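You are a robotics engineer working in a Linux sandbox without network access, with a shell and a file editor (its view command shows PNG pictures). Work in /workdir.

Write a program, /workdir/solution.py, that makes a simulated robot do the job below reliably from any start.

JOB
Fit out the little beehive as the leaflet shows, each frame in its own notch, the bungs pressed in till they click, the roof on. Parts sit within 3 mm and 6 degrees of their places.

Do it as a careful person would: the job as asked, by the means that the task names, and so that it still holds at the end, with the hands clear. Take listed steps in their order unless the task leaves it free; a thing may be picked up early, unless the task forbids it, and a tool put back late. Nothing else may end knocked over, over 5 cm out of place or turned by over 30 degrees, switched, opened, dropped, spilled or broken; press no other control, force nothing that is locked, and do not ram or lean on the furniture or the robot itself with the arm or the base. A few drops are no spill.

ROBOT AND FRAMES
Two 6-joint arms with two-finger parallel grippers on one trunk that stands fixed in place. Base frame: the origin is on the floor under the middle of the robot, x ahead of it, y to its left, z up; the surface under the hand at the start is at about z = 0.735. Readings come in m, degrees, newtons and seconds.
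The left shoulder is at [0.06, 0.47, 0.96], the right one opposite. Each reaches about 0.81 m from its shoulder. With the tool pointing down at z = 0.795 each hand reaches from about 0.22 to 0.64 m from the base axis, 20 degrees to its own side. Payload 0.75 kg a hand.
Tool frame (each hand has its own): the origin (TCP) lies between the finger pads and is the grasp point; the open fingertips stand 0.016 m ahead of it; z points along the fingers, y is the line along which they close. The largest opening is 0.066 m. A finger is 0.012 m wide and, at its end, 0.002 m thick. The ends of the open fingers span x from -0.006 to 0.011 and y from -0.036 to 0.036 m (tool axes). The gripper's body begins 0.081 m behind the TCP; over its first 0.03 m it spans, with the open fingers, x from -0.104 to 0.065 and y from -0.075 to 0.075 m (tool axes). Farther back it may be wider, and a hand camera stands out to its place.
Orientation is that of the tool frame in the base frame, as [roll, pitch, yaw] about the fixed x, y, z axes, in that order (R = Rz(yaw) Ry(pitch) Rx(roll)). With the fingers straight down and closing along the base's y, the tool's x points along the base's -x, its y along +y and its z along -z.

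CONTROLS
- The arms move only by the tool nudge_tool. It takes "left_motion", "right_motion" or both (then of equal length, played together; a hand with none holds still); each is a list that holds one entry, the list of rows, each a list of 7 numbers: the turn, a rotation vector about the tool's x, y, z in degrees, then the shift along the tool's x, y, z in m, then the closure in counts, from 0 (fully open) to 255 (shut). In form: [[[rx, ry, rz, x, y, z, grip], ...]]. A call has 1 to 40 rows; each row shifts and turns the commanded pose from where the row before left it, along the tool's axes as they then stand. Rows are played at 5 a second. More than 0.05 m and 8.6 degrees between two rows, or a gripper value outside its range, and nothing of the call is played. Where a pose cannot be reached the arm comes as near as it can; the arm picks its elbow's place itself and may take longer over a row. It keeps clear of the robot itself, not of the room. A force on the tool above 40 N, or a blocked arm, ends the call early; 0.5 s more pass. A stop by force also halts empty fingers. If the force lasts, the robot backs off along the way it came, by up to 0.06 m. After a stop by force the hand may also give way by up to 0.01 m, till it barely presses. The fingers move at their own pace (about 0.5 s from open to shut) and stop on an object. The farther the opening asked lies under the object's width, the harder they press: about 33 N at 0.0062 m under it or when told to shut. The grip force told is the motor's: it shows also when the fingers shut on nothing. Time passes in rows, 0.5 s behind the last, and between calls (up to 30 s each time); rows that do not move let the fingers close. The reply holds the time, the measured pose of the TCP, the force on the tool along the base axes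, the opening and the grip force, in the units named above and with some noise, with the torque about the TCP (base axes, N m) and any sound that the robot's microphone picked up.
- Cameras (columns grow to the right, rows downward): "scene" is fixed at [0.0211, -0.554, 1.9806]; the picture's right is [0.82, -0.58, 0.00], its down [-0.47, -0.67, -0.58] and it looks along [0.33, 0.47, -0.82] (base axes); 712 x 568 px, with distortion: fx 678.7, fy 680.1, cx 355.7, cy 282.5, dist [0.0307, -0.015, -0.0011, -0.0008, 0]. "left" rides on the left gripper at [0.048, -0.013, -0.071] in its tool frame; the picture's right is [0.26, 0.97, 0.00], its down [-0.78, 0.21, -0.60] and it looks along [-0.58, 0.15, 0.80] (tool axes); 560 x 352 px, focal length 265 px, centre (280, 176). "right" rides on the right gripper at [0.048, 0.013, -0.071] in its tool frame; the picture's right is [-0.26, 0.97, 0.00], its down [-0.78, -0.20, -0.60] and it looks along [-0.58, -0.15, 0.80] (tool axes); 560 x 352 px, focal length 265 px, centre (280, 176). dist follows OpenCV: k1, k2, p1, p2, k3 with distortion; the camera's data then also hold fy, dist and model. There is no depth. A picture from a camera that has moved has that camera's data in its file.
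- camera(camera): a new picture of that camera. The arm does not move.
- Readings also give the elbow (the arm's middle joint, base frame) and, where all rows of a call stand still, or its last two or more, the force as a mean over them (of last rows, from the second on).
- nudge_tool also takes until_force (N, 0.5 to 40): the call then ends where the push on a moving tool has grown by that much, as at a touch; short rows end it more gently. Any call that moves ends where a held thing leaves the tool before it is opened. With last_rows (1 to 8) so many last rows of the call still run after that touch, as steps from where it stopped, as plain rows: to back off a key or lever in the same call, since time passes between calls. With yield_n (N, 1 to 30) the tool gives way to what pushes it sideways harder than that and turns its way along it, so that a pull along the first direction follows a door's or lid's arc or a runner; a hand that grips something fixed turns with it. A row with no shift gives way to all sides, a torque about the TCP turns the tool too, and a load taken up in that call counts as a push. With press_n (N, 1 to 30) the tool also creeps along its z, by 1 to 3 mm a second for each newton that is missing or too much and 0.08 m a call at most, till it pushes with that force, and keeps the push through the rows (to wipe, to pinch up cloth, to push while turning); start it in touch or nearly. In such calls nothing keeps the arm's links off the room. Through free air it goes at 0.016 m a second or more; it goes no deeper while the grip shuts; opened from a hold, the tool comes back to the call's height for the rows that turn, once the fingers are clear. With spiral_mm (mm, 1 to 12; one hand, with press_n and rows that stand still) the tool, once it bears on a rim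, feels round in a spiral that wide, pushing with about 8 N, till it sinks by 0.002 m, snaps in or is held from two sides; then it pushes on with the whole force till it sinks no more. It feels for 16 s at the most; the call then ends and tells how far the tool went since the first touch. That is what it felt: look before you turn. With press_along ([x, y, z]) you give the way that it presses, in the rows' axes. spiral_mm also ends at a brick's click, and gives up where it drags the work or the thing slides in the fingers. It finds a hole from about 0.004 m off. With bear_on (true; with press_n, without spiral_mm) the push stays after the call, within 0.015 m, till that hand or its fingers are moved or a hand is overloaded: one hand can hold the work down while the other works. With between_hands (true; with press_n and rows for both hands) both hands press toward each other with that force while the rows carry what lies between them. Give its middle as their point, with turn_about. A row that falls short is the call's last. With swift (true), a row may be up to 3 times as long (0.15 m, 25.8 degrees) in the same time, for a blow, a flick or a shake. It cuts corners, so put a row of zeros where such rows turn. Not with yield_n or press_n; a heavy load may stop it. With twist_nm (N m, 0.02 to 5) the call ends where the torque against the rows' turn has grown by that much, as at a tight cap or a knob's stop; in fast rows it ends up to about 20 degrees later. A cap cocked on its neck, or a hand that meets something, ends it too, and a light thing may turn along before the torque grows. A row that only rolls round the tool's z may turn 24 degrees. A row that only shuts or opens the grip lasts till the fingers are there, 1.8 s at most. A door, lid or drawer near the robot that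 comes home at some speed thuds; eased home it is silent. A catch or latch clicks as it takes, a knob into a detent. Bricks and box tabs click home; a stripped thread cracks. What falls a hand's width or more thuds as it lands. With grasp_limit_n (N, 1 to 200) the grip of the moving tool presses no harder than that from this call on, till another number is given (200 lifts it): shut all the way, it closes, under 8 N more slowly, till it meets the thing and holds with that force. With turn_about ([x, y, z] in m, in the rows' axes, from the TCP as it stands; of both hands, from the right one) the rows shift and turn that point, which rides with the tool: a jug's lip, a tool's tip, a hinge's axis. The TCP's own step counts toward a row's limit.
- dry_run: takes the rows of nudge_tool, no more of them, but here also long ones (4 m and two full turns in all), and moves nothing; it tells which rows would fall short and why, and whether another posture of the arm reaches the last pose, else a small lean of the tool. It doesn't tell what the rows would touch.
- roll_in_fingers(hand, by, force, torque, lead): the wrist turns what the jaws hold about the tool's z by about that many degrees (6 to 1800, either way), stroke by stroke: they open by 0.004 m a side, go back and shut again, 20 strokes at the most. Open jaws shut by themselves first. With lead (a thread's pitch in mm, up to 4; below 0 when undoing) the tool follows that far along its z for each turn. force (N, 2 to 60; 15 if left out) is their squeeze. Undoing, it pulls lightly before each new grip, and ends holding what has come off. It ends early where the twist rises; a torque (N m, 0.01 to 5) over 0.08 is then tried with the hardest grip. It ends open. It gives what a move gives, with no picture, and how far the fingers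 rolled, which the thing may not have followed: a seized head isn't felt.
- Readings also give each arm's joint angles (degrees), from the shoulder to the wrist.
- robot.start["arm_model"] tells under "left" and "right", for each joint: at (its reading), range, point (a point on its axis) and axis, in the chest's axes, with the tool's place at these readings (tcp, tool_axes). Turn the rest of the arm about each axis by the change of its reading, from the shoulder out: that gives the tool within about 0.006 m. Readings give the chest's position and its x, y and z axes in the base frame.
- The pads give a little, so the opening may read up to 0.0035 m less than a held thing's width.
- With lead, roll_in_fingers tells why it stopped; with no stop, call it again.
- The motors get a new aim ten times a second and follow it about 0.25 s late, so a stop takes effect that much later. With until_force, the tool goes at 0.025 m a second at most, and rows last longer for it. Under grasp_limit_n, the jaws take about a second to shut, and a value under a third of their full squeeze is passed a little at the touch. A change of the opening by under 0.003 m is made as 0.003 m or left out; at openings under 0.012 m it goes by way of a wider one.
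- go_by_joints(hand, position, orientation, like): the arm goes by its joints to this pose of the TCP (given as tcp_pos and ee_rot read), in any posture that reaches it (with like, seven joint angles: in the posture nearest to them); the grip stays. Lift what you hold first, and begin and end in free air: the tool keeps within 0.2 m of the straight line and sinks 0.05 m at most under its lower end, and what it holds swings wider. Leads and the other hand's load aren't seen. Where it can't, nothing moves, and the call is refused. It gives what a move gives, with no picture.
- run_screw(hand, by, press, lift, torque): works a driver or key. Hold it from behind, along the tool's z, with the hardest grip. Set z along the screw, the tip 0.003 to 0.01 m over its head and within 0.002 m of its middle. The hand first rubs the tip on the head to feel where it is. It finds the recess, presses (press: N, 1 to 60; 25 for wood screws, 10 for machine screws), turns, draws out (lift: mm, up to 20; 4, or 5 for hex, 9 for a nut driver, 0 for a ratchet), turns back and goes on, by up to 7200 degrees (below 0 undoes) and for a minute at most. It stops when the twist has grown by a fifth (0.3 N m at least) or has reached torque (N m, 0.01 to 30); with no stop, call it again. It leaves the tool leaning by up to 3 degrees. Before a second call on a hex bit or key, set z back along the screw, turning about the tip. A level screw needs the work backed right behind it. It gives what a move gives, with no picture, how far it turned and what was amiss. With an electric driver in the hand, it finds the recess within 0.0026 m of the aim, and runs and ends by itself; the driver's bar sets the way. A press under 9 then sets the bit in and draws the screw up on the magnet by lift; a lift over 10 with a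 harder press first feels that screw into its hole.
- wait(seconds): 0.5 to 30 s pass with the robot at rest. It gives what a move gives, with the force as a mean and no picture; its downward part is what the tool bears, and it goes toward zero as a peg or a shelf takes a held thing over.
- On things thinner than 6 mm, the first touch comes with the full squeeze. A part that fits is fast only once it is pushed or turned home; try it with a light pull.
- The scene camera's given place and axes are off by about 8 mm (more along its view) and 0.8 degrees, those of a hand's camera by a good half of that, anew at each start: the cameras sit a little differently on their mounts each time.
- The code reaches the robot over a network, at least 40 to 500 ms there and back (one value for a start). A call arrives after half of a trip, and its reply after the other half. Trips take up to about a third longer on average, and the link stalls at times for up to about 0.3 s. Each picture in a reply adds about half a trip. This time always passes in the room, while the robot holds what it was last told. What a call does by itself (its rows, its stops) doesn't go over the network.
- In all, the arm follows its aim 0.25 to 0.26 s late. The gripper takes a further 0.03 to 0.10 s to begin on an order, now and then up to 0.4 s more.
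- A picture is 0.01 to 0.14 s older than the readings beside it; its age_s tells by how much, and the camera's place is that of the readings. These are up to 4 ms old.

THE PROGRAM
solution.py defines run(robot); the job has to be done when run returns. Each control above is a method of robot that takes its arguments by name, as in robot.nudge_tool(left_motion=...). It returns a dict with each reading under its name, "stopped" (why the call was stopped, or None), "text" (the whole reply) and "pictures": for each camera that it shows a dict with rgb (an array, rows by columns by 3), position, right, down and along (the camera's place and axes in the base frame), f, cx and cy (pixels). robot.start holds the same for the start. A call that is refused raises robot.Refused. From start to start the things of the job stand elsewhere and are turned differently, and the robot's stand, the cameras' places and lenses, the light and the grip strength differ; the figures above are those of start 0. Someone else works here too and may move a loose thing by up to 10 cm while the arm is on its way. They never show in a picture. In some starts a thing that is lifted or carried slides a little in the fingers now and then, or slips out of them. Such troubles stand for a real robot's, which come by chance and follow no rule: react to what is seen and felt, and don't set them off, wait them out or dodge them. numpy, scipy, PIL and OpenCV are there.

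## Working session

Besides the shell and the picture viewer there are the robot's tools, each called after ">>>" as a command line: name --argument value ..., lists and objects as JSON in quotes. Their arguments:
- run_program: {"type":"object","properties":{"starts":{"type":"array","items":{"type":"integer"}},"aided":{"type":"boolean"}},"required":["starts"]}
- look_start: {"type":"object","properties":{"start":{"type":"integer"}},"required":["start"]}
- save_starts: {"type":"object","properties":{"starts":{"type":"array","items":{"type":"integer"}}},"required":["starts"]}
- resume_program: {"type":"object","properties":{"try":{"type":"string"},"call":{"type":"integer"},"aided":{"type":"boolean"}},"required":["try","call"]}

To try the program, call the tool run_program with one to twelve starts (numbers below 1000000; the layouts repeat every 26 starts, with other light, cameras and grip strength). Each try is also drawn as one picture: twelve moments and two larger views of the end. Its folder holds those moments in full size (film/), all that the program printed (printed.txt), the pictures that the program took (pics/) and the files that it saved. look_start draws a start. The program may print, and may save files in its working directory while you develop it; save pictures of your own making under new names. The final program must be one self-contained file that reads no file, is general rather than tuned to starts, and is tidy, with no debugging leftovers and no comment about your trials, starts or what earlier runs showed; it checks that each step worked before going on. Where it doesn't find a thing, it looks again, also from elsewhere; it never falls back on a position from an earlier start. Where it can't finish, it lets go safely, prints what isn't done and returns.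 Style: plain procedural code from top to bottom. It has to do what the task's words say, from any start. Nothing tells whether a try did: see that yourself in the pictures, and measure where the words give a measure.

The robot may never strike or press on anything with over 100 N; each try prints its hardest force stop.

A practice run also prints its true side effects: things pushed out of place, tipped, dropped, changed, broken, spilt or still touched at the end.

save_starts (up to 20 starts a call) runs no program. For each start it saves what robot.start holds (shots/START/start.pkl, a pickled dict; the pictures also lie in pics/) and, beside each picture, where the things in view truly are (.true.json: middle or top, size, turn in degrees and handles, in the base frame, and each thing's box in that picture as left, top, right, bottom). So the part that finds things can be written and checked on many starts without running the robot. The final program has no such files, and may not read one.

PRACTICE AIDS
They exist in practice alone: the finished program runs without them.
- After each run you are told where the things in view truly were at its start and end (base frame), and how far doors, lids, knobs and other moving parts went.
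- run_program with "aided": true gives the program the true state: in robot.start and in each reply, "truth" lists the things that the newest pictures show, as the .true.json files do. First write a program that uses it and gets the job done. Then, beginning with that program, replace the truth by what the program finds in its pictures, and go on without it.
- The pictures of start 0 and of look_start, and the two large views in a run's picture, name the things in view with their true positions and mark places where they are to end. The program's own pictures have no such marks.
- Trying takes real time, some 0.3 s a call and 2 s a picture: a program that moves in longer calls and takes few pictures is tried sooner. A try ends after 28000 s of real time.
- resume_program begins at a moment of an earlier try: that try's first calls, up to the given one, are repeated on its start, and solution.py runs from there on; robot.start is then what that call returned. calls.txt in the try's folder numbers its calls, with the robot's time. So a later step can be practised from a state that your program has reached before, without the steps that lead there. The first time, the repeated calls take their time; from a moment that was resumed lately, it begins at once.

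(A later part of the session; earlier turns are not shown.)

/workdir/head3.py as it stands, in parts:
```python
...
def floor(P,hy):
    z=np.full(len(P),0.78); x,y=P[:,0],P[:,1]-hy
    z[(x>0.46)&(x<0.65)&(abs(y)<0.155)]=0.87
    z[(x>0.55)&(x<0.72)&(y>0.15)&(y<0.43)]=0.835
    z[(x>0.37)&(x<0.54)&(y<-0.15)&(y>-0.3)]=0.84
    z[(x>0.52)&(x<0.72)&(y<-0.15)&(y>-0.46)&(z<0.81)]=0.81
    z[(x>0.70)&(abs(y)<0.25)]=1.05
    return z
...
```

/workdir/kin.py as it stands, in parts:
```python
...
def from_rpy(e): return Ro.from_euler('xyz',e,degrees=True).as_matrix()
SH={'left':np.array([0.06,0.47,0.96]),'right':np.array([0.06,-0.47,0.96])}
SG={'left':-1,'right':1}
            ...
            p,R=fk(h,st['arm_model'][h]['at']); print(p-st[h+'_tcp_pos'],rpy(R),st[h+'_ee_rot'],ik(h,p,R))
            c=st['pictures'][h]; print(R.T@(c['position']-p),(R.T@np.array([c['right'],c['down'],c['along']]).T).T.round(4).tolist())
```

View /workdir/v/a.png

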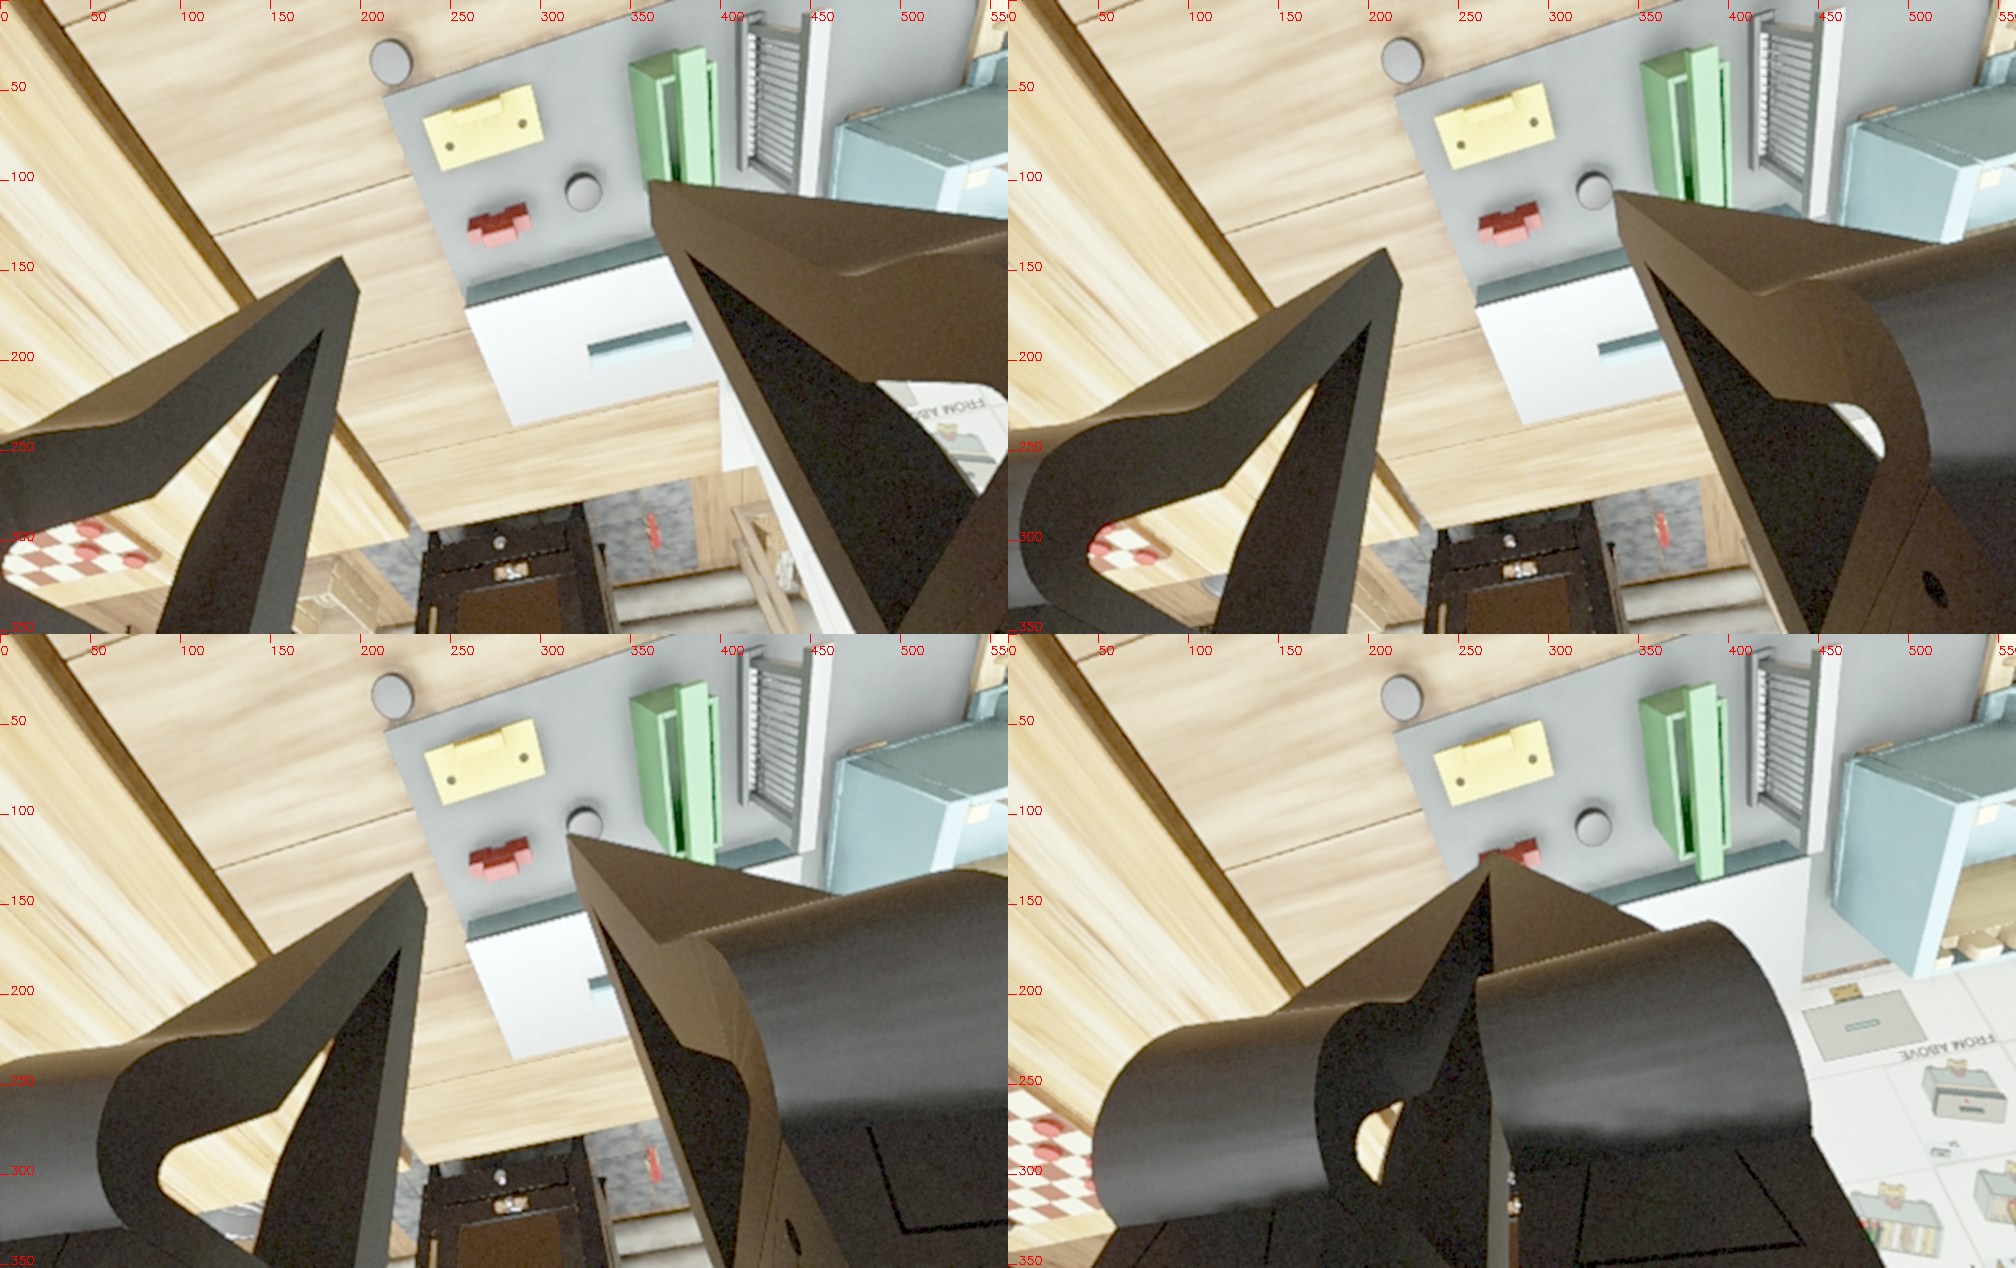

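```bash
cd /workdir; cat > vis.py <<'E'
import cv2, numpy as np
from scipy.spatial import ConvexHull
from scipy.spatial.transform import Rotation as Ro
from kin import *
np.set_printoptions(suppress=True,linewidth=200,precision=3)
def pose(R=None,p=(0,0,0)):
    T=np.eye(4); T[:3,3]=p
    if R is not None: T[:3,:3]=R
    return T
def inv(T): return pose(T[:3,:3].T,-T[:3,:3].T@T[:3,3])
def apply(T,P): return np.asarray(P)@T[:3,:3].T+T[:3,3]
def step(d): return pose(cv2.Rodrigues(np.array(d[3:],float))[0],d[:3])
def unstep(T): return np.r_[T[:3,3],Ro.from_matrix(T[:3,:3]).as_rotvec()]
def box(x0,x1,y0,y1,z0,z1): return np.array([[x,y,z] for x in (x0,x1) for y in (y0,y1) for z in (z0,z1)],float)
def ring(x,y,z,r,n=24):
    a=np.arange(n)*2*np.pi/n; return np.c_[x+r*np.cos(a),y+r*np.sin(a),np.full(n,z)]
def cyl(x,y,r,z0,z1,n=24): return np.vstack([ring(x,y,z0,r,n),ring(x,y,z1,r,n)])
def build(solids,loops=(),gap=2.5):
    """solids: (material, corner points mm); loops: closed outlines on upward faces."""
    planes=[];edges=[];V=[];off=0
    for k,(mat,C) in enumerate(solids):
        hull=ConvexHull(C); eq=hull.equations
        planes.append(eq[np.unique(eq.round(4)+0.0,axis=0,return_index=True)[1]])
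        for f,near in enumerate(hull.neighbors):
            for c,g in enumerate(near):
                if g>f and eq[f,:3]@eq[g,:3]<0.9999:
                    i,j=np.delete(hull.simplices[f],c); edges.append((off+i,off+j,k,*eq[f,:3],*eq[g,:3]))
        V.append(C); off+=len(C)
    for C in loops:
        for i in range(len(C)): edges.append((off+i,off+(i+1)%len(C),-1,0,0,1,0,0,1))
        V.append(C); off+=len(C)
    V=np.vstack(V); E=np.array(edges); ij=E[:,:2].astype(int)
    length=np.linalg.norm(V[ij[:,1]]-V[ij[:,0]],axis=1); n=np.maximum(1,np.round(length/gap)).astype(int)
    e=np.repeat(np.arange(len(E)),n); t=np.concatenate([(np.arange(m)+0.5)/m for m in n])
    a,b=V[ij[e,0]],V[ij[e,1]]; P=a+(b-a)*t[:,None]; n1,n2=E[e,3:6],E[e,6:9]; own=E[e,2].astype(int)
    m=max(map(len,planes)); W=np.array([np.vstack([p,np.tile(p[:1],(m-len(p),1))]) for p in planes])
    mats=np.array([s[0] for s in solids]+['loop'])
    def owner(Q):
        ins=((W[:,:,:3]@Q.T+W[:,:,3:]).max(1)<0); ins[own[own>=0],np.flatnonzero(own>=0)]=False
        return np.where(ins.any(0),ins.argmax(0),-1)
    o1,o2,o3=owner(P+0.2*(n1-n2)),owner(P+0.2*(n2-n1)),owner(P+0.2*(n1+n2))
    count=(o1>=0)*1+(o2>=0)+(o3>=0)
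    keep=(own<0)|(count==0)|(count==2)|((count==1)&(mats[np.maximum(o1,o2)]!=mats[own]))
    out=np.where((o3<0)[:,None],n1+n2,np.where((o1<0)[:,None],n1-n2,n2-n1))
    smooth=(own>=0)&((n1*n2).sum(1)>0.85)
    W[:,:,3]/=1000
    k=keep
    return dict(P=P[k]/1000,D=((b-a)/length[e,None])[k],out=out[k]*0.00025,n1=n1[k],n2=n2[k],smooth=smooth[k],convex=((count==0)&(own>=0))[k],mat=mats[own][k],span=(length/n)[e][k]/1000,
                W=W,V=V/1000,ij=ij[e][k],t=t[k],mats=mats[:-1],solids=[s[1]/1000 for s in solids])
def blocked(W,eye,P):
    """Which sight lines from eye to the points P pass through one of the solids W."""
    a=(W[:,:,:3]@eye+W[:,:,3])[:,:,None].astype(np.float32); d=(W[:,:,:3]@(P-eye).T).astype(np.float32)
    t=-a/np.where(d==0,np.float32(1e-12),d)
    enter=np.where(d<0,t,0).max(1); leave=np.where(d>=0,t,1).min(1)
    return (enter<leave).any(0)
def project(pic,Q):
    z=np.maximum(Q[...,2],1e-3); x,y=Q[...,0]/z,Q[...,1]/z
    if pic.get('dist') is not None:
        k1,k2,p1,p2,_=pic['dist']; r=np.minimum(x*x+y*y,1); g=1+k1*r+k2*r*r
        x,y=x*g+2*p1*x*y+p2*(r+2*x*x),y*g+p1*(r+2*y*y)+2*p2*x*y
    return np.stack([pic['f']*x+pic['cx']-0.5,pic.get('fy',pic['f'])*y+pic['cy']-0.5],-1)
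def cam_pose(pic):
    U,_,Vt=np.linalg.svd(np.array([pic['right'],pic['down'],pic['along']],float).T); return pose(U@Vt,pic['position'])
def prepare(pic):
    g=np.log(pic['rgb'].astype(np.float32)+30); pic['log']=cv2.GaussianBlur(g,(0,0),0.7); return pic
def visible(pic,M,T,others=(),px=3.0,margin=3):
    """Indices of edge samples of M (pose T in the camera) that the picture can show."""
    eye=inv(T)[:3,3]; Q=apply(T,M['P']); uv=project(pic,Q); H,Wd=pic['rgb'].shape[:2]
    v=eye-M['P']; f1,f2=(v*M['n1']).sum(1)>0,(v*M['n2']).sum(1)>0
    k=(Q[:,2]>0.015)&(uv[:,0]>margin)&(uv[:,0]<Wd-1-margin)&(uv[:,1]>margin)&(uv[:,1]<H-1-margin)&(~M['smooth']|(f1!=f2))&(f1|f2|~M['convex'])
    i=np.flatnonzero(k)
    if 'hidden' in pic: i=i[~pic['hidden'][uv[i,1].round().astype(int),uv[i,0].round().astype(int)]]
    size=np.linalg.norm(project(pic,Q[i]+M['D'][i]@T[:3,:3].T*M['span'][i,None])-uv[i],axis=1)
    run=np.floor(np.cumsum(np.minimum(size/px,1))); i=i[np.diff(run,prepend=0)>0]
    if len(i): i=i[~blocked(M['W'],eye,M['P'][i]+M['out'][i])]
    for Mo,To in others:
        if len(i): i=i[~blocked(Mo['W'],inv(To)[:3,3],apply(inv(To)@T,M['P'][i]+M['out'][i]))]
    return i
def linearise(pic,T,P,D):
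    """Picture places and normals of edge samples, and how a step of the model's own frame moves them across."""
    R=T[:3,:3]; Q=apply(T,P); uv=project(pic,Q); t=project(pic,Q+D@R.T*1e-4)-uv
    t/=np.linalg.norm(t,axis=1,keepdims=True)+1e-12; n=np.c_[-t[:,1],t[:,0]]
    g=np.c_[n,-(n*Q[:,:2]).sum(1)/Q[:,2]]*(pic['f']/Q[:,2:])@R
    return uv,n,np.c_[g,np.cross(P,g)]
def profiles(pic,uv,n,reach):
    s=np.arange(-reach-1,reach+1.01,0.5,dtype=np.float32); t=np.c_[n[:,1],-n[:,0]]; tot=0
    for a in (-1.2,0,1.2):
        m=(uv[:,None]+a*t[:,None]+s[None,:,None]*n[:,None]).astype(np.float32)
        tot=tot+cv2.remap(pic['log'],m[...,0],m[...,1],cv2.INTER_LINEAR,borderMode=cv2.BORDER_REPLICATE)
    g=np.linalg.norm(tot[:,2:]-tot[:,:-2],axis=2)/3
    if 'hidden' in pic:
        m=np.clip((uv[:,None]+s[None,1:-1,None]*n[:,None]).round().astype(int),0,[g_-1 for g_ in pic['hidden'].shape[::-1]]); g[pic['hidden'][m[...,1],m[...,0]]]=0
    return s[1:-1],g
def match(pic,uv,n,reach,floor=0.035):
    """Offset along the normal of the most likely edge, and its weight."""
    s,g=profiles(pic,uv,n,reach); c=g[:,1:-1]; peak=(c>=g[:,:-2])&(c>g[:,2:])&(c>floor)
    merit=np.where(peak,np.sqrt(np.minimum(c,0.6))*np.exp(-0.5*(s[1:-1]/(0.6*reach))**2),0)
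    j=merit.argmax(1); r=np.arange(len(j)); a,b,c2=g[r,j],g[r,j+1],g[r,j+2]
    off=s[j+1]+0.25*(a-c2)/np.minimum(a-2*b+c2,-1e-6)
    return np.where(merit[r,j]>0,off,0),np.where(merit[r,j]>0,np.minimum(b/0.15,1),0)
def refine(pic,M,T,info,T0=None,others=(),reaches=(8,5,3,3,2,2)):
    """Pose of M in the camera that puts its edges on the picture's; info weighs the prior T0."""
    T0=T if T0 is None else T0; A=np.zeros((6,6)); score=0; n_=0
    for it,reach in enumerate(reaches):
        if it%2==0: i=visible(pic,M,T,others)
        if len(i)<4: return T,A,0,0
        uv,n,J=linearise(pic,T,M['P'][i],M['D'][i]); off,w0=match(pic,uv,n,reach); d=np.zeros(6); e=unstep(inv(T0)@T)
        for k in range(4):
            r=off-J@d; sc=reach*(0.5 if k<2 else 0.3); w=w0/(1+(r/sc)**2)**2/max(1.0,reach/2)**2/2
            A=(J.T*w)@J; d=np.linalg.solve(A+info,(J.T*w)@off-info@e)
        T=T@step(d); r=off-J@d; score=(w0*np.exp(-0.5*(r/0.8)**2)).mean()
    return T,A,score,len(i)
def orient_maps(pic,blur):
    key=('maps',blur)
    if key not in pic:
        if 'bins' not in pic:
            gx=cv2.Sobel(pic['log'],-1,1,0)/8; gy=cv2.Sobel(pic['log'],-1,0,1)/8
            a,b,c=(gx*gx).sum(2),(gy*gy).sum(2),(gx*gy).sum(2); mag=np.sqrt(a+b); ang=0.5*np.arctan2(2*c,a-b)
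            mag=np.clip((mag-0.02)/0.10,0,1)
            if 'hidden' in pic: mag[pic['hidden']]=0
            pic['bins']=[(mag*np.maximum(np.cos(2*(ang-k*np.pi/12)),0)**6).astype(np.float32) for k in range(12)]
        k=2*int(blur)+1; ker=cv2.getStructuringElement(cv2.MORPH_ELLIPSE,(k,k))
        pic[key]=np.array([cv2.GaussianBlur(cv2.dilate(cv2.GaussianBlur(b,(0,0),0.8),ker),(0,0),blur*0.6) for b in pic['bins']])
    return pic[key]
def edge_scores(pic,M,Ts,i,blur):
    maps=orient_maps(pic,blur); R=Ts[:,:3,:3].transpose(0,2,1)
    Q=M['P'][i]@R+Ts[:,None,:3,3]; uv=project(pic,Q); t=project(pic,Q+M['D'][i]@R*1e-4)-uv
    b=np.round(np.arctan2(t[...,0],-t[...,1])*12/np.pi).astype(int)%12; u=uv.round().astype(int); H,W=maps.shape[1:]
    ins=(u[...,0]>=0)&(u[...,0]<W)&(u[...,1]>=0)&(u[...,1]<H); y,x=np.clip(u[...,1],0,H-1),np.clip(u[...,0],0,W-1)
    if 'hidden' in pic: ins&=~pic['hidden'][y,x]
    return np.where(ins,maps[b,y,x],0.25).mean(1)
def steps(d):
    T=np.tile(np.eye(4),(len(d),1,1)); T[:,:3,:3]=Ro.from_rotvec(d[:,3:]).as_matrix(); T[:,:3,3]=d[:,:3]; return T
def draw(pic,items,scale=2,flip=True):
    im=cv2.resize((255*(pic['rgb'][...,::-1]/255.)**0.75).astype(np.uint8),None,fx=scale,fy=scale,interpolation=cv2.INTER_CUBIC)
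    for k,(M,T) in enumerate(items):
        i=visible(pic,M,T,[it for m,it in enumerate(items) if m!=k],px=2.5)
        for u in (project(pic,apply(T,M['P'][i]))+0.5)*scale-0.5: cv2.circle(im,(int(u[0]*16),int(u[1]*16)),8,(255,0,255),-1,cv2.LINE_AA,4)
    return im[::-1,::-1].copy() if flip else im
CAMR={'left':np.array([[0.2561,0.9666,0.0],[-0.7752,0.2056,-0.5973],[-0.5775,0.1528,0.802]]).T,'right':np.array([[-0.2561,0.9666,0.0],[-0.7752,-0.2056,-0.5973],[-0.5775,-0.1528,0.802]]).T}
MOUNT={h:pose(Ro.from_matrix(CAMR[h]).as_matrix(),[0.0483,SG[h]*0.0128,-0.0706]) for h in SH}
E
python3 - <<'E'
from vis import *
import pickle
L=pickle.load(open('runs/011_start16/log.pkl','rb'))
for h in SH:
    X=[inv(pose(from_rpy(r[h+'_ee_rot']),r[h+'_tcp_pos']))@cam_pose(r['pictures'][h]) for r in L if r['h']==h]
    print(np.mean(X,0).round(5).tolist(),np.std(X,0)[:3,3])
from scipy.optimize import least_squares
pic=L[36]['pictures']['right']; C=inv(MOUNT['right'])
obs={'A':[(0.0659,1,361,100),(0.049,1,337,106),(0.0331,1,315,111),(0,1,269,121),(0.0659,-1,190,142),(0.049,-1,209,138),(0.0331,-1,229,133)],
'B':[(0.0659,1,361.5,126),(0.049,1,338.5,130),(0.0331,1,318,134),(0.0659,-1,200,162),(0.049,-1,219,158),(0.0331,-1,237,153)],
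'K':[(0.0659,1,463,153),(0.049,1,416,163),(0.0331,1,366,173),(0.0659,-1,70,236),(0.049,-1,100,227),(0.0331,-1,138,220)]}
def res(x):
    C=inv(MOUNT['right']@step(np.r_[x[:3],0,0,0])); r=list(x[:3]*300)
    for k,(n,o) in enumerate(obs.items()):
        for w,s,u,v in o: r+=list(project(pic,apply(C,[x[3+2*k],s*w/2,x[4+2*k]]))-[u,v])
    return r
s=least_squares(res,np.r_[0,0,0,0.006,0.016,-0.006,0.016,0.015,-0.02]); print(s.x*1000,np.std(s.fun))
C=MOUNT['right']@step(np.r_[s.x[:3],0,0,0])
def bp(u,v,y):
    d=C[:3,:3]@[(u-279.5)/265.2,(v-175.5)/265.2,1]; return (C[:3,3]+d*(y-C[1,3])/d[1])*1000
print('far',bp(486,351,0.033),bp(163,351,-0.033),bp(214,351,-0.0165))
print('bulge',[bp(u,v,-0.01655).round(1) for u,v in ((100,224),(75,231),(60,255),(54,285),(58,315),(70,329))])
E
```

```text
[[0.25611, -0.7762, -0.57613, 0.0482], [0.96665, 0.20519, 0.15326, -0.01354], [-0.00075, -0.59616, 0.80286, -0.0705], [0.0, 0.0, 0.0, 1.0]] [0. 0. 0.]
[[-0.25635, -0.77604, -0.57624, 0.04841], [0.96658, -0.20624, -0.15224, 0.01182], [-0.0007, -0.59601, 0.80297, -0.07026], [0.0, 0.0, 0.0, 1.0]] [0. 0. 0.]
[ -0.025   0.005   0.004   8.538  18.145  -1.34   18.834  23.411 -39.964] 4.476272865278717
far [ -7.95   33.    -52.869] [-14.437 -33.    -44.505] [ -8.692 -16.5   -48.033]
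bulge [array([ 29.4, -16.5, -46.5]), array([ 31.4, -16.5, -49.5]), array([ 31. , -16.5, -52.6]), array([ 29.5, -16.5, -55.2]), array([ 27.1, -16.5, -57.2]), array([ 25. , -16.5, -57.7])]
```

```bash
cd /workdir && ls && cat kin.py && cat vis.py
```

```text
dyn.py
dyn2.py
dyn3.py
explore_head.py
head2.py
head3.py
k0.py
kin.py
mont.py
pics
plot.py
runs
shots
show.py
solution.py
start0
truth.py
v
vis.py
import numpy as np
from scipy.spatial.transform import Rotation as Ro
def Rz(a):
    c,s=np.cos(np.radians(a)),np.sin(np.radians(a)); return np.array([[c,-s,0],[s,c,0],[0,0,1.]])
def Ry(a):
    c,s=np.cos(np.radians(a)),np.sin(np.radians(a)); return np.array([[c,0,s],[0,1.,0],[-s,0,c]])
def Rx(a):
    c,s=np.cos(np.radians(a)),np.sin(np.radians(a)); return np.array([[1.,0,0],[0,c,-s],[0,s,c]])
DOWN=np.diag([-1.,1,-1])
def rpy(R): return Ro.from_matrix(R).as_euler('xyz',degrees=True).tolist()
def from_rpy(e): return Ro.from_euler('xyz',e,degrees=True).as_matrix()
SH={'left':np.array([0.06,0.47,0.96]),'right':np.array([0.06,-0.47,0.96])}
SG={'left':-1,'right':1}
LO=np.array([-175,-104,2,-175,-105,-175.]); HI=np.array([175,70,178,175,126,175.])
def fk(h,q):
    q=list(q)
    if len(q)==7: del q[2]
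    s=SG[h]; A=Rz(s*q[0])@Ry(q[1]); e=SH[h]+A@[0.06,0,0.2999]
    B=A@Ry(q[2]); w=e+B@[0,0,0.3]
    R=B@Rz(s*q[3])@Ry(q[4])@Rz(s*q[5])
    return w+R@[0,0,0.19973],R
def ik(h,p,R,flip=False):
    s=SG[h]; w=np.array(p)-0.19973*R[:,2]-SH[h]
    a=np.degrees(np.arctan2(w[1],w[0])); r=np.hypot(w[0],w[1]); d=np.linalg.norm(w)
    l1,l2=0.30584,0.3
    if d>l1+l2: return None
    g=np.degrees(np.arccos((d*d-l1*l1-l2*l2)/(2*l1*l2)))
    b=np.degrees(np.arccos((d*d+l1*l1-l2*l2)/(2*l1*d)))
    q2=np.degrees(np.arctan2(r,w[2]))-b-11.31; q4=g+11.31
    M=(Rz(a)@Ry(q2+q4)).T@R
    q6=np.degrees(np.arccos(np.clip(M[2,2],-1,1))); q5=np.degrees(np.arctan2(M[1,2],M[0,2])); q7=np.degrees(np.arctan2(M[2,1],-M[2,0]))
    if flip: q6=-q6; q5=(q5+360)%360-180; q7=(q7+360)%360-180
    return np.array([s*a,q2,q4,s*q5,q6,s*q7])
def ok(q,m=0): return q is not None and (q>=LO+m).all() and (q<=HI-m).all()
CAMP={'left':np.array([0.048,-0.013,-0.071]),'right':np.array([0.048,0.013,-0.071])}
if __name__=='__main__':
    import pickle
    for s in (0,1,2):
        st=pickle.load(open(f'shots/{s}/start.pkl','rb'))
        for h in SH:
            p,R=fk(h,st['arm_model'][h]['at']); print(p-st[h+'_tcp_pos'],rpy(R),st[h+'_ee_rot'],ik(h,p,R))
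            c=st['pictures'][h]; print(R.T@(c['position']-p),(R.T@np.array([c['right'],c['down'],c['along']]).T).T.round(4).tolist())
import cv2, numpy as np
from scipy.spatial import ConvexHull
from scipy.spatial.transform import Rotation as Ro
from kin import *
np.set_printoptions(suppress=True,linewidth=200,precision=3)
def pose(R=None,p=(0,0,0)):
    T=np.eye(4); T[:3,3]=p
    if R is not None: T[:3,:3]=R
    return T
def inv(T): return pose(T[:3,:3].T,-T[:3,:3].T@T[:3,3])
def apply(T,P): return np.asarray(P)@T[:3,:3].T+T[:3,3]
def step(d): return pose(cv2.Rodrigues(np.array(d[3:],float))[0],d[:3])
def unstep(T): return np.r_[T[:3,3],Ro.from_matrix(T[:3,:3]).as_rotvec()]
def box(x0,x1,y0,y1,z0,z1): return np.array([[x,y,z] for x in (x0,x1) for y in (y0,y1) for z in (z0,z1)],float)
def ring(x,y,z,r,n=24):
    a=np.arange(n)*2*np.pi/n; return np.c_[x+r*np.cos(a),y+r*np.sin(a),np.full(n,z)]
def cyl(x,y,r,z0,z1,n=24): return np.vstack([ring(x,y,z0,r,n),ring(x,y,z1,r,n)])
def build(solids,loops=(),gap=2.5):
    """solids: (material, corner points mm); loops: closed outlines on upward faces."""
    planes=[];edges=[];V=[];off=0
    for k,(mat,C) in enumerate(solids):
        hull=ConvexHull(C); eq=hull.equations
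        planes.append(eq[np.unique(eq.round(4)+0.0,axis=0,return_index=True)[1]])
        for f,near in enumerate(hull.neighbors):
            for c,g in enumerate(near):
                if g>f and eq[f,:3]@eq[g,:3]<0.9999:
                    i,j=np.delete(hull.simplices[f],c); edges.append((off+i,off+j,k,*eq[f,:3],*eq[g,:3]))
        V.append(C); off+=len(C)
    for C in loops:
        for i in range(len(C)): edges.append((off+i,off+(i+1)%len(C),-1,0,0,1,0,0,1))
        V.append(C); off+=len(C)
    V=np.vstack(V); E=np.array(edges); ij=E[:,:2].astype(int)
    length=np.linalg.norm(V[ij[:,1]]-V[ij[:,0]],axis=1); n=np.maximum(1,np.round(length/gap)).astype(int)
    e=np.repeat(np.arange(len(E)),n); t=np.concatenate([(np.arange(m)+0.5)/m for m in n])
    a,b=V[ij[e,0]],V[ij[e,1]]; P=a+(b-a)*t[:,None]; n1,n2=E[e,3:6],E[e,6:9]; own=E[e,2].astype(int)
    m=max(map(len,planes)); W=np.array([np.vstack([p,np.tile(p[:1],(m-len(p),1))]) for p in planes])
    mats=np.array([s[0] for s in solids]+['loop'])
    def owner(Q):
        ins=((W[:,:,:3]@Q.T+W[:,:,3:]).max(1)<0); ins[own[own>=0],np.flatnonzero(own>=0)]=False
        return np.where(ins.any(0),ins.argmax(0),-1)
    o1,o2,o3=owner(P+0.2*(n1-n2)),owner(P+0.2*(n2-n1)),owner(P+0.2*(n1+n2))
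    count=(o1>=0)*1+(o2>=0)+(o3>=0)
    keep=(own<0)|(count==0)|(count==2)|((count==1)&(mats[np.maximum(o1,o2)]!=mats[own]))
    out=np.where((o3<0)[:,None],n1+n2,np.where((o1<0)[:,None],n1-n2,n2-n1))
    smooth=(own>=0)&((n1*n2).sum(1)>0.85)
    W[:,:,3]/=1000
    k=keep
    return dict(P=P[k]/1000,D=((b-a)/length[e,None])[k],out=out[k]*0.00025,n1=n1[k],n2=n2[k],smooth=smooth[k],convex=((count==0)&(own>=0))[k],mat=mats[own][k],span=(length/n)[e][k]/1000,
                W=W,V=V/1000,ij=ij[e][k],t=t[k],mats=mats[:-1],solids=[s[1]/1000 for s in solids])
def blocked(W,eye,P):
    """Which sight lines from eye to the points P pass through one of the solids W."""
    a=(W[:,:,:3]@eye+W[:,:,3])[:,:,None].astype(np.float32); d=(W[:,:,:3]@(P-eye).T).astype(np.float32)
    t=-a/np.where(d==0,np.float32(1e-12),d)
    enter=np.where(d<0,t,0).max(1); leave=np.where(d>=0,t,1).min(1)
    return (enter<leave).any(0)
def project(pic,Q):
    z=np.maximum(Q[...,2],1e-3); x,y=Q[...,0]/z,Q[...,1]/z
    if pic.get('dist') is not None:
        k1,k2,p1,p2,_=pic['dist']; r=np.minimum(x*x+y*y,1); g=1+k1*r+k2*r*r
        x,y=x*g+2*p1*x*y+p2*(r+2*x*x),y*g+p1*(r+2*y*y)+2*p2*x*y
    return np.stack([pic['f']*x+pic['cx']-0.5,pic.get('fy',pic['f'])*y+pic['cy']-0.5],-1)
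def cam_pose(pic):
    U,_,Vt=np.linalg.svd(np.array([pic['right'],pic['down'],pic['along']],float).T); return pose(U@Vt,pic['position'])
def prepare(pic):
    g=np.log(pic['rgb'].astype(np.float32)+30); pic['log']=cv2.GaussianBlur(g,(0,0),0.7); return pic
def visible(pic,M,T,others=(),px=3.0,margin=3):
    """Indices of edge samples of M (pose T in the camera) that the picture can show."""
    eye=inv(T)[:3,3]; Q=apply(T,M['P']); uv=project(pic,Q); H,Wd=pic['rgb'].shape[:2]
    v=eye-M['P']; f1,f2=(v*M['n1']).sum(1)>0,(v*M['n2']).sum(1)>0
    k=(Q[:,2]>0.015)&(uv[:,0]>margin)&(uv[:,0]<Wd-1-margin)&(uv[:,1]>margin)&(uv[:,1]<H-1-margin)&(~M['smooth']|(f1!=f2))&(f1|f2|~M['convex'])
    i=np.flatnonzero(k)
    if 'hidden' in pic: i=i[~pic['hidden'][uv[i,1].round().astype(int),uv[i,0].round().astype(int)]]
    size=np.linalg.norm(project(pic,Q[i]+M['D'][i]@T[:3,:3].T*M['span'][i,None])-uv[i],axis=1)
    run=np.floor(np.cumsum(np.minimum(size/px,1))); i=i[np.diff(run,prepend=0)>0]
    if len(i): i=i[~blocked(M['W'],eye,M['P'][i]+M['out'][i])]
    for Mo,To in others:
        if len(i): i=i[~blocked(Mo['W'],inv(To)[:3,3],apply(inv(To)@T,M['P'][i]+M['out'][i]))]
    return i
def linearise(pic,T,P,D):
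    """Picture places and normals of edge samples, and how a step of the model's own frame moves them across."""
    R=T[:3,:3]; Q=apply(T,P); uv=project(pic,Q); t=project(pic,Q+D@R.T*1e-4)-uv
    t/=np.linalg.norm(t,axis=1,keepdims=True)+1e-12; n=np.c_[-t[:,1],t[:,0]]
    g=np.c_[n,-(n*Q[:,:2]).sum(1)/Q[:,2]]*(pic['f']/Q[:,2:])@R
    return uv,n,np.c_[g,np.cross(P,g)]
def profiles(pic,uv,n,reach):
    s=np.arange(-reach-1,reach+1.01,0.5,dtype=np.float32); t=np.c_[n[:,1],-n[:,0]]; tot=0
    for a in (-1.2,0,1.2):
        m=(uv[:,None]+a*t[:,None]+s[None,:,None]*n[:,None]).astype(np.float32)
        tot=tot+cv2.remap(pic['log'],m[...,0],m[...,1],cv2.INTER_LINEAR,borderMode=cv2.BORDER_REPLICATE)
    g=np.linalg.norm(tot[:,2:]-tot[:,:-2],axis=2)/3
    if 'hidden' in pic:
        m=np.clip((uv[:,None]+s[None,1:-1,None]*n[:,None]).round().astype(int),0,[g_-1 for g_ in pic['hidden'].shape[::-1]]); g[pic['hidden'][m[...,1],m[...,0]]]=0
    return s[1:-1],g
def match(pic,uv,n,reach,floor=0.035):
    """Offset along the normal of the most likely edge, and its weight."""
    s,g=profiles(pic,uv,n,reach); c=g[:,1:-1]; peak=(c>=g[:,:-2])&(c>g[:,2:])&(c>floor)
    merit=np.where(peak,np.sqrt(np.minimum(c,0.6))*np.exp(-0.5*(s[1:-1]/(0.6*reach))**2),0)
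    j=merit.argmax(1); r=np.arange(len(j)); a,b,c2=g[r,j],g[r,j+1],g[r,j+2]
    off=s[j+1]+0.25*(a-c2)/np.minimum(a-2*b+c2,-1e-6)
    return np.where(merit[r,j]>0,off,0),np.where(merit[r,j]>0,np.minimum(b/0.15,1),0)
def refine(pic,M,T,info,T0=None,others=(),reaches=(8,5,3,3,2,2)):
    """Pose of M in the camera that puts its edges on the picture's; info weighs the prior T0."""
    T0=T if T0 is None else T0; A=np.zeros((6,6)); score=0; n_=0
    for it,reach in enumerate(reaches):
        if it%2==0: i=visible(pic,M,T,others)
        if len(i)<4: return T,A,0,0
        uv,n,J=linearise(pic,T,M['P'][i],M['D'][i]); off,w0=match(pic,uv,n,reach); d=np.zeros(6); e=unstep(inv(T0)@T)
        for k in range(4):
            r=off-J@d; sc=reach*(0.5 if k<2 else 0.3); w=w0/(1+(r/sc)**2)**2/max(1.0,reach/2)**2/2
            A=(J.T*w)@J; d=np.linalg.solve(A+info,(J.T*w)@off-info@e)
        T=T@step(d); r=off-J@d; score=(w0*np.exp(-0.5*(r/0.8)**2)).mean()
    return T,A,score,len(i)
def orient_maps(pic,blur):
    key=('maps',blur)
    if key not in pic:
        if 'bins' not in pic:
            gx=cv2.Sobel(pic['log'],-1,1,0)/8; gy=cv2.Sobel(pic['log'],-1,0,1)/8
            a,b,c=(gx*gx).sum(2),(gy*gy).sum(2),(gx*gy).sum(2); mag=np.sqrt(a+b); ang=0.5*np.arctan2(2*c,a-b)
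            mag=np.clip((mag-0.02)/0.10,0,1)
            if 'hidden' in pic: mag[pic['hidden']]=0
            pic['bins']=[(mag*np.maximum(np.cos(2*(ang-k*np.pi/12)),0)**6).astype(np.float32) for k in range(12)]
        k=2*int(blur)+1; ker=cv2.getStructuringElement(cv2.MORPH_ELLIPSE,(k,k))
        pic[key]=np.array([cv2.GaussianBlur(cv2.dilate(cv2.GaussianBlur(b,(0,0),0.8),ker),(0,0),blur*0.6) for b in pic['bins']])
    return pic[key]
def edge_scores(pic,M,Ts,i,blur):
    maps=orient_maps(pic,blur); R=Ts[:,:3,:3].transpose(0,2,1)
    Q=M['P'][i]@R+Ts[:,None,:3,3]; uv=project(pic,Q); t=project(pic,Q+M['D'][i]@R*1e-4)-uv
    b=np.round(np.arctan2(t[...,0],-t[...,1])*12/np.pi).astype(int)%12; u=uv.round().astype(int); H,W=maps.shape[1:]
    ins=(u[...,0]>=0)&(u[...,0]<W)&(u[...,1]>=0)&(u[...,1]<H); y,x=np.clip(u[...,1],0,H-1),np.clip(u[...,0],0,W-1)
    if 'hidden' in pic: ins&=~pic['hidden'][y,x]
    return np.where(ins,maps[b,y,x],0.25).mean(1)
def steps(d):
    T=np.tile(np.eye(4),(len(d),1,1)); T[:,:3,:3]=Ro.from_rotvec(d[:,3:]).as_matrix(); T[:,:3,3]=d[:,:3]; return T
def draw(pic,items,scale=2,flip=True):
    im=cv2.resize((255*(pic['rgb'][...,::-1]/255.)**0.75).astype(np.uint8),None,fx=scale,fy=scale,interpolation=cv2.INTER_CUBIC)
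    for k,(M,T) in enumerate(items):
        i=visible(pic,M,T,[it for m,it in enumerate(items) if m!=k],px=2.5)
        for u in (project(pic,apply(T,M['P'][i]))+0.5)*scale-0.5: cv2.circle(im,(int(u[0]*16),int(u[1]*16)),8,(255,0,255),-1,cv2.LINE_AA,4)
    return im[::-1,::-1].copy() if flip else im
CAMR={'left':np.array([[0.2561,0.9666,0.0],[-0.7752,0.2056,-0.5973],[-0.5775,0.1528,0.802]]).T,'right':np.array([[-0.2561,0.9666,0.0],[-0.7752,-0.2056,-0.5973],[-0.5775,-0.1528,0.802]]).T}
MOUNT={h:pose(Ro.from_matrix(CAMR[h]).as_matrix(),[0.0483,SG[h]*0.0128,-0.0706]) for h in SH}
```

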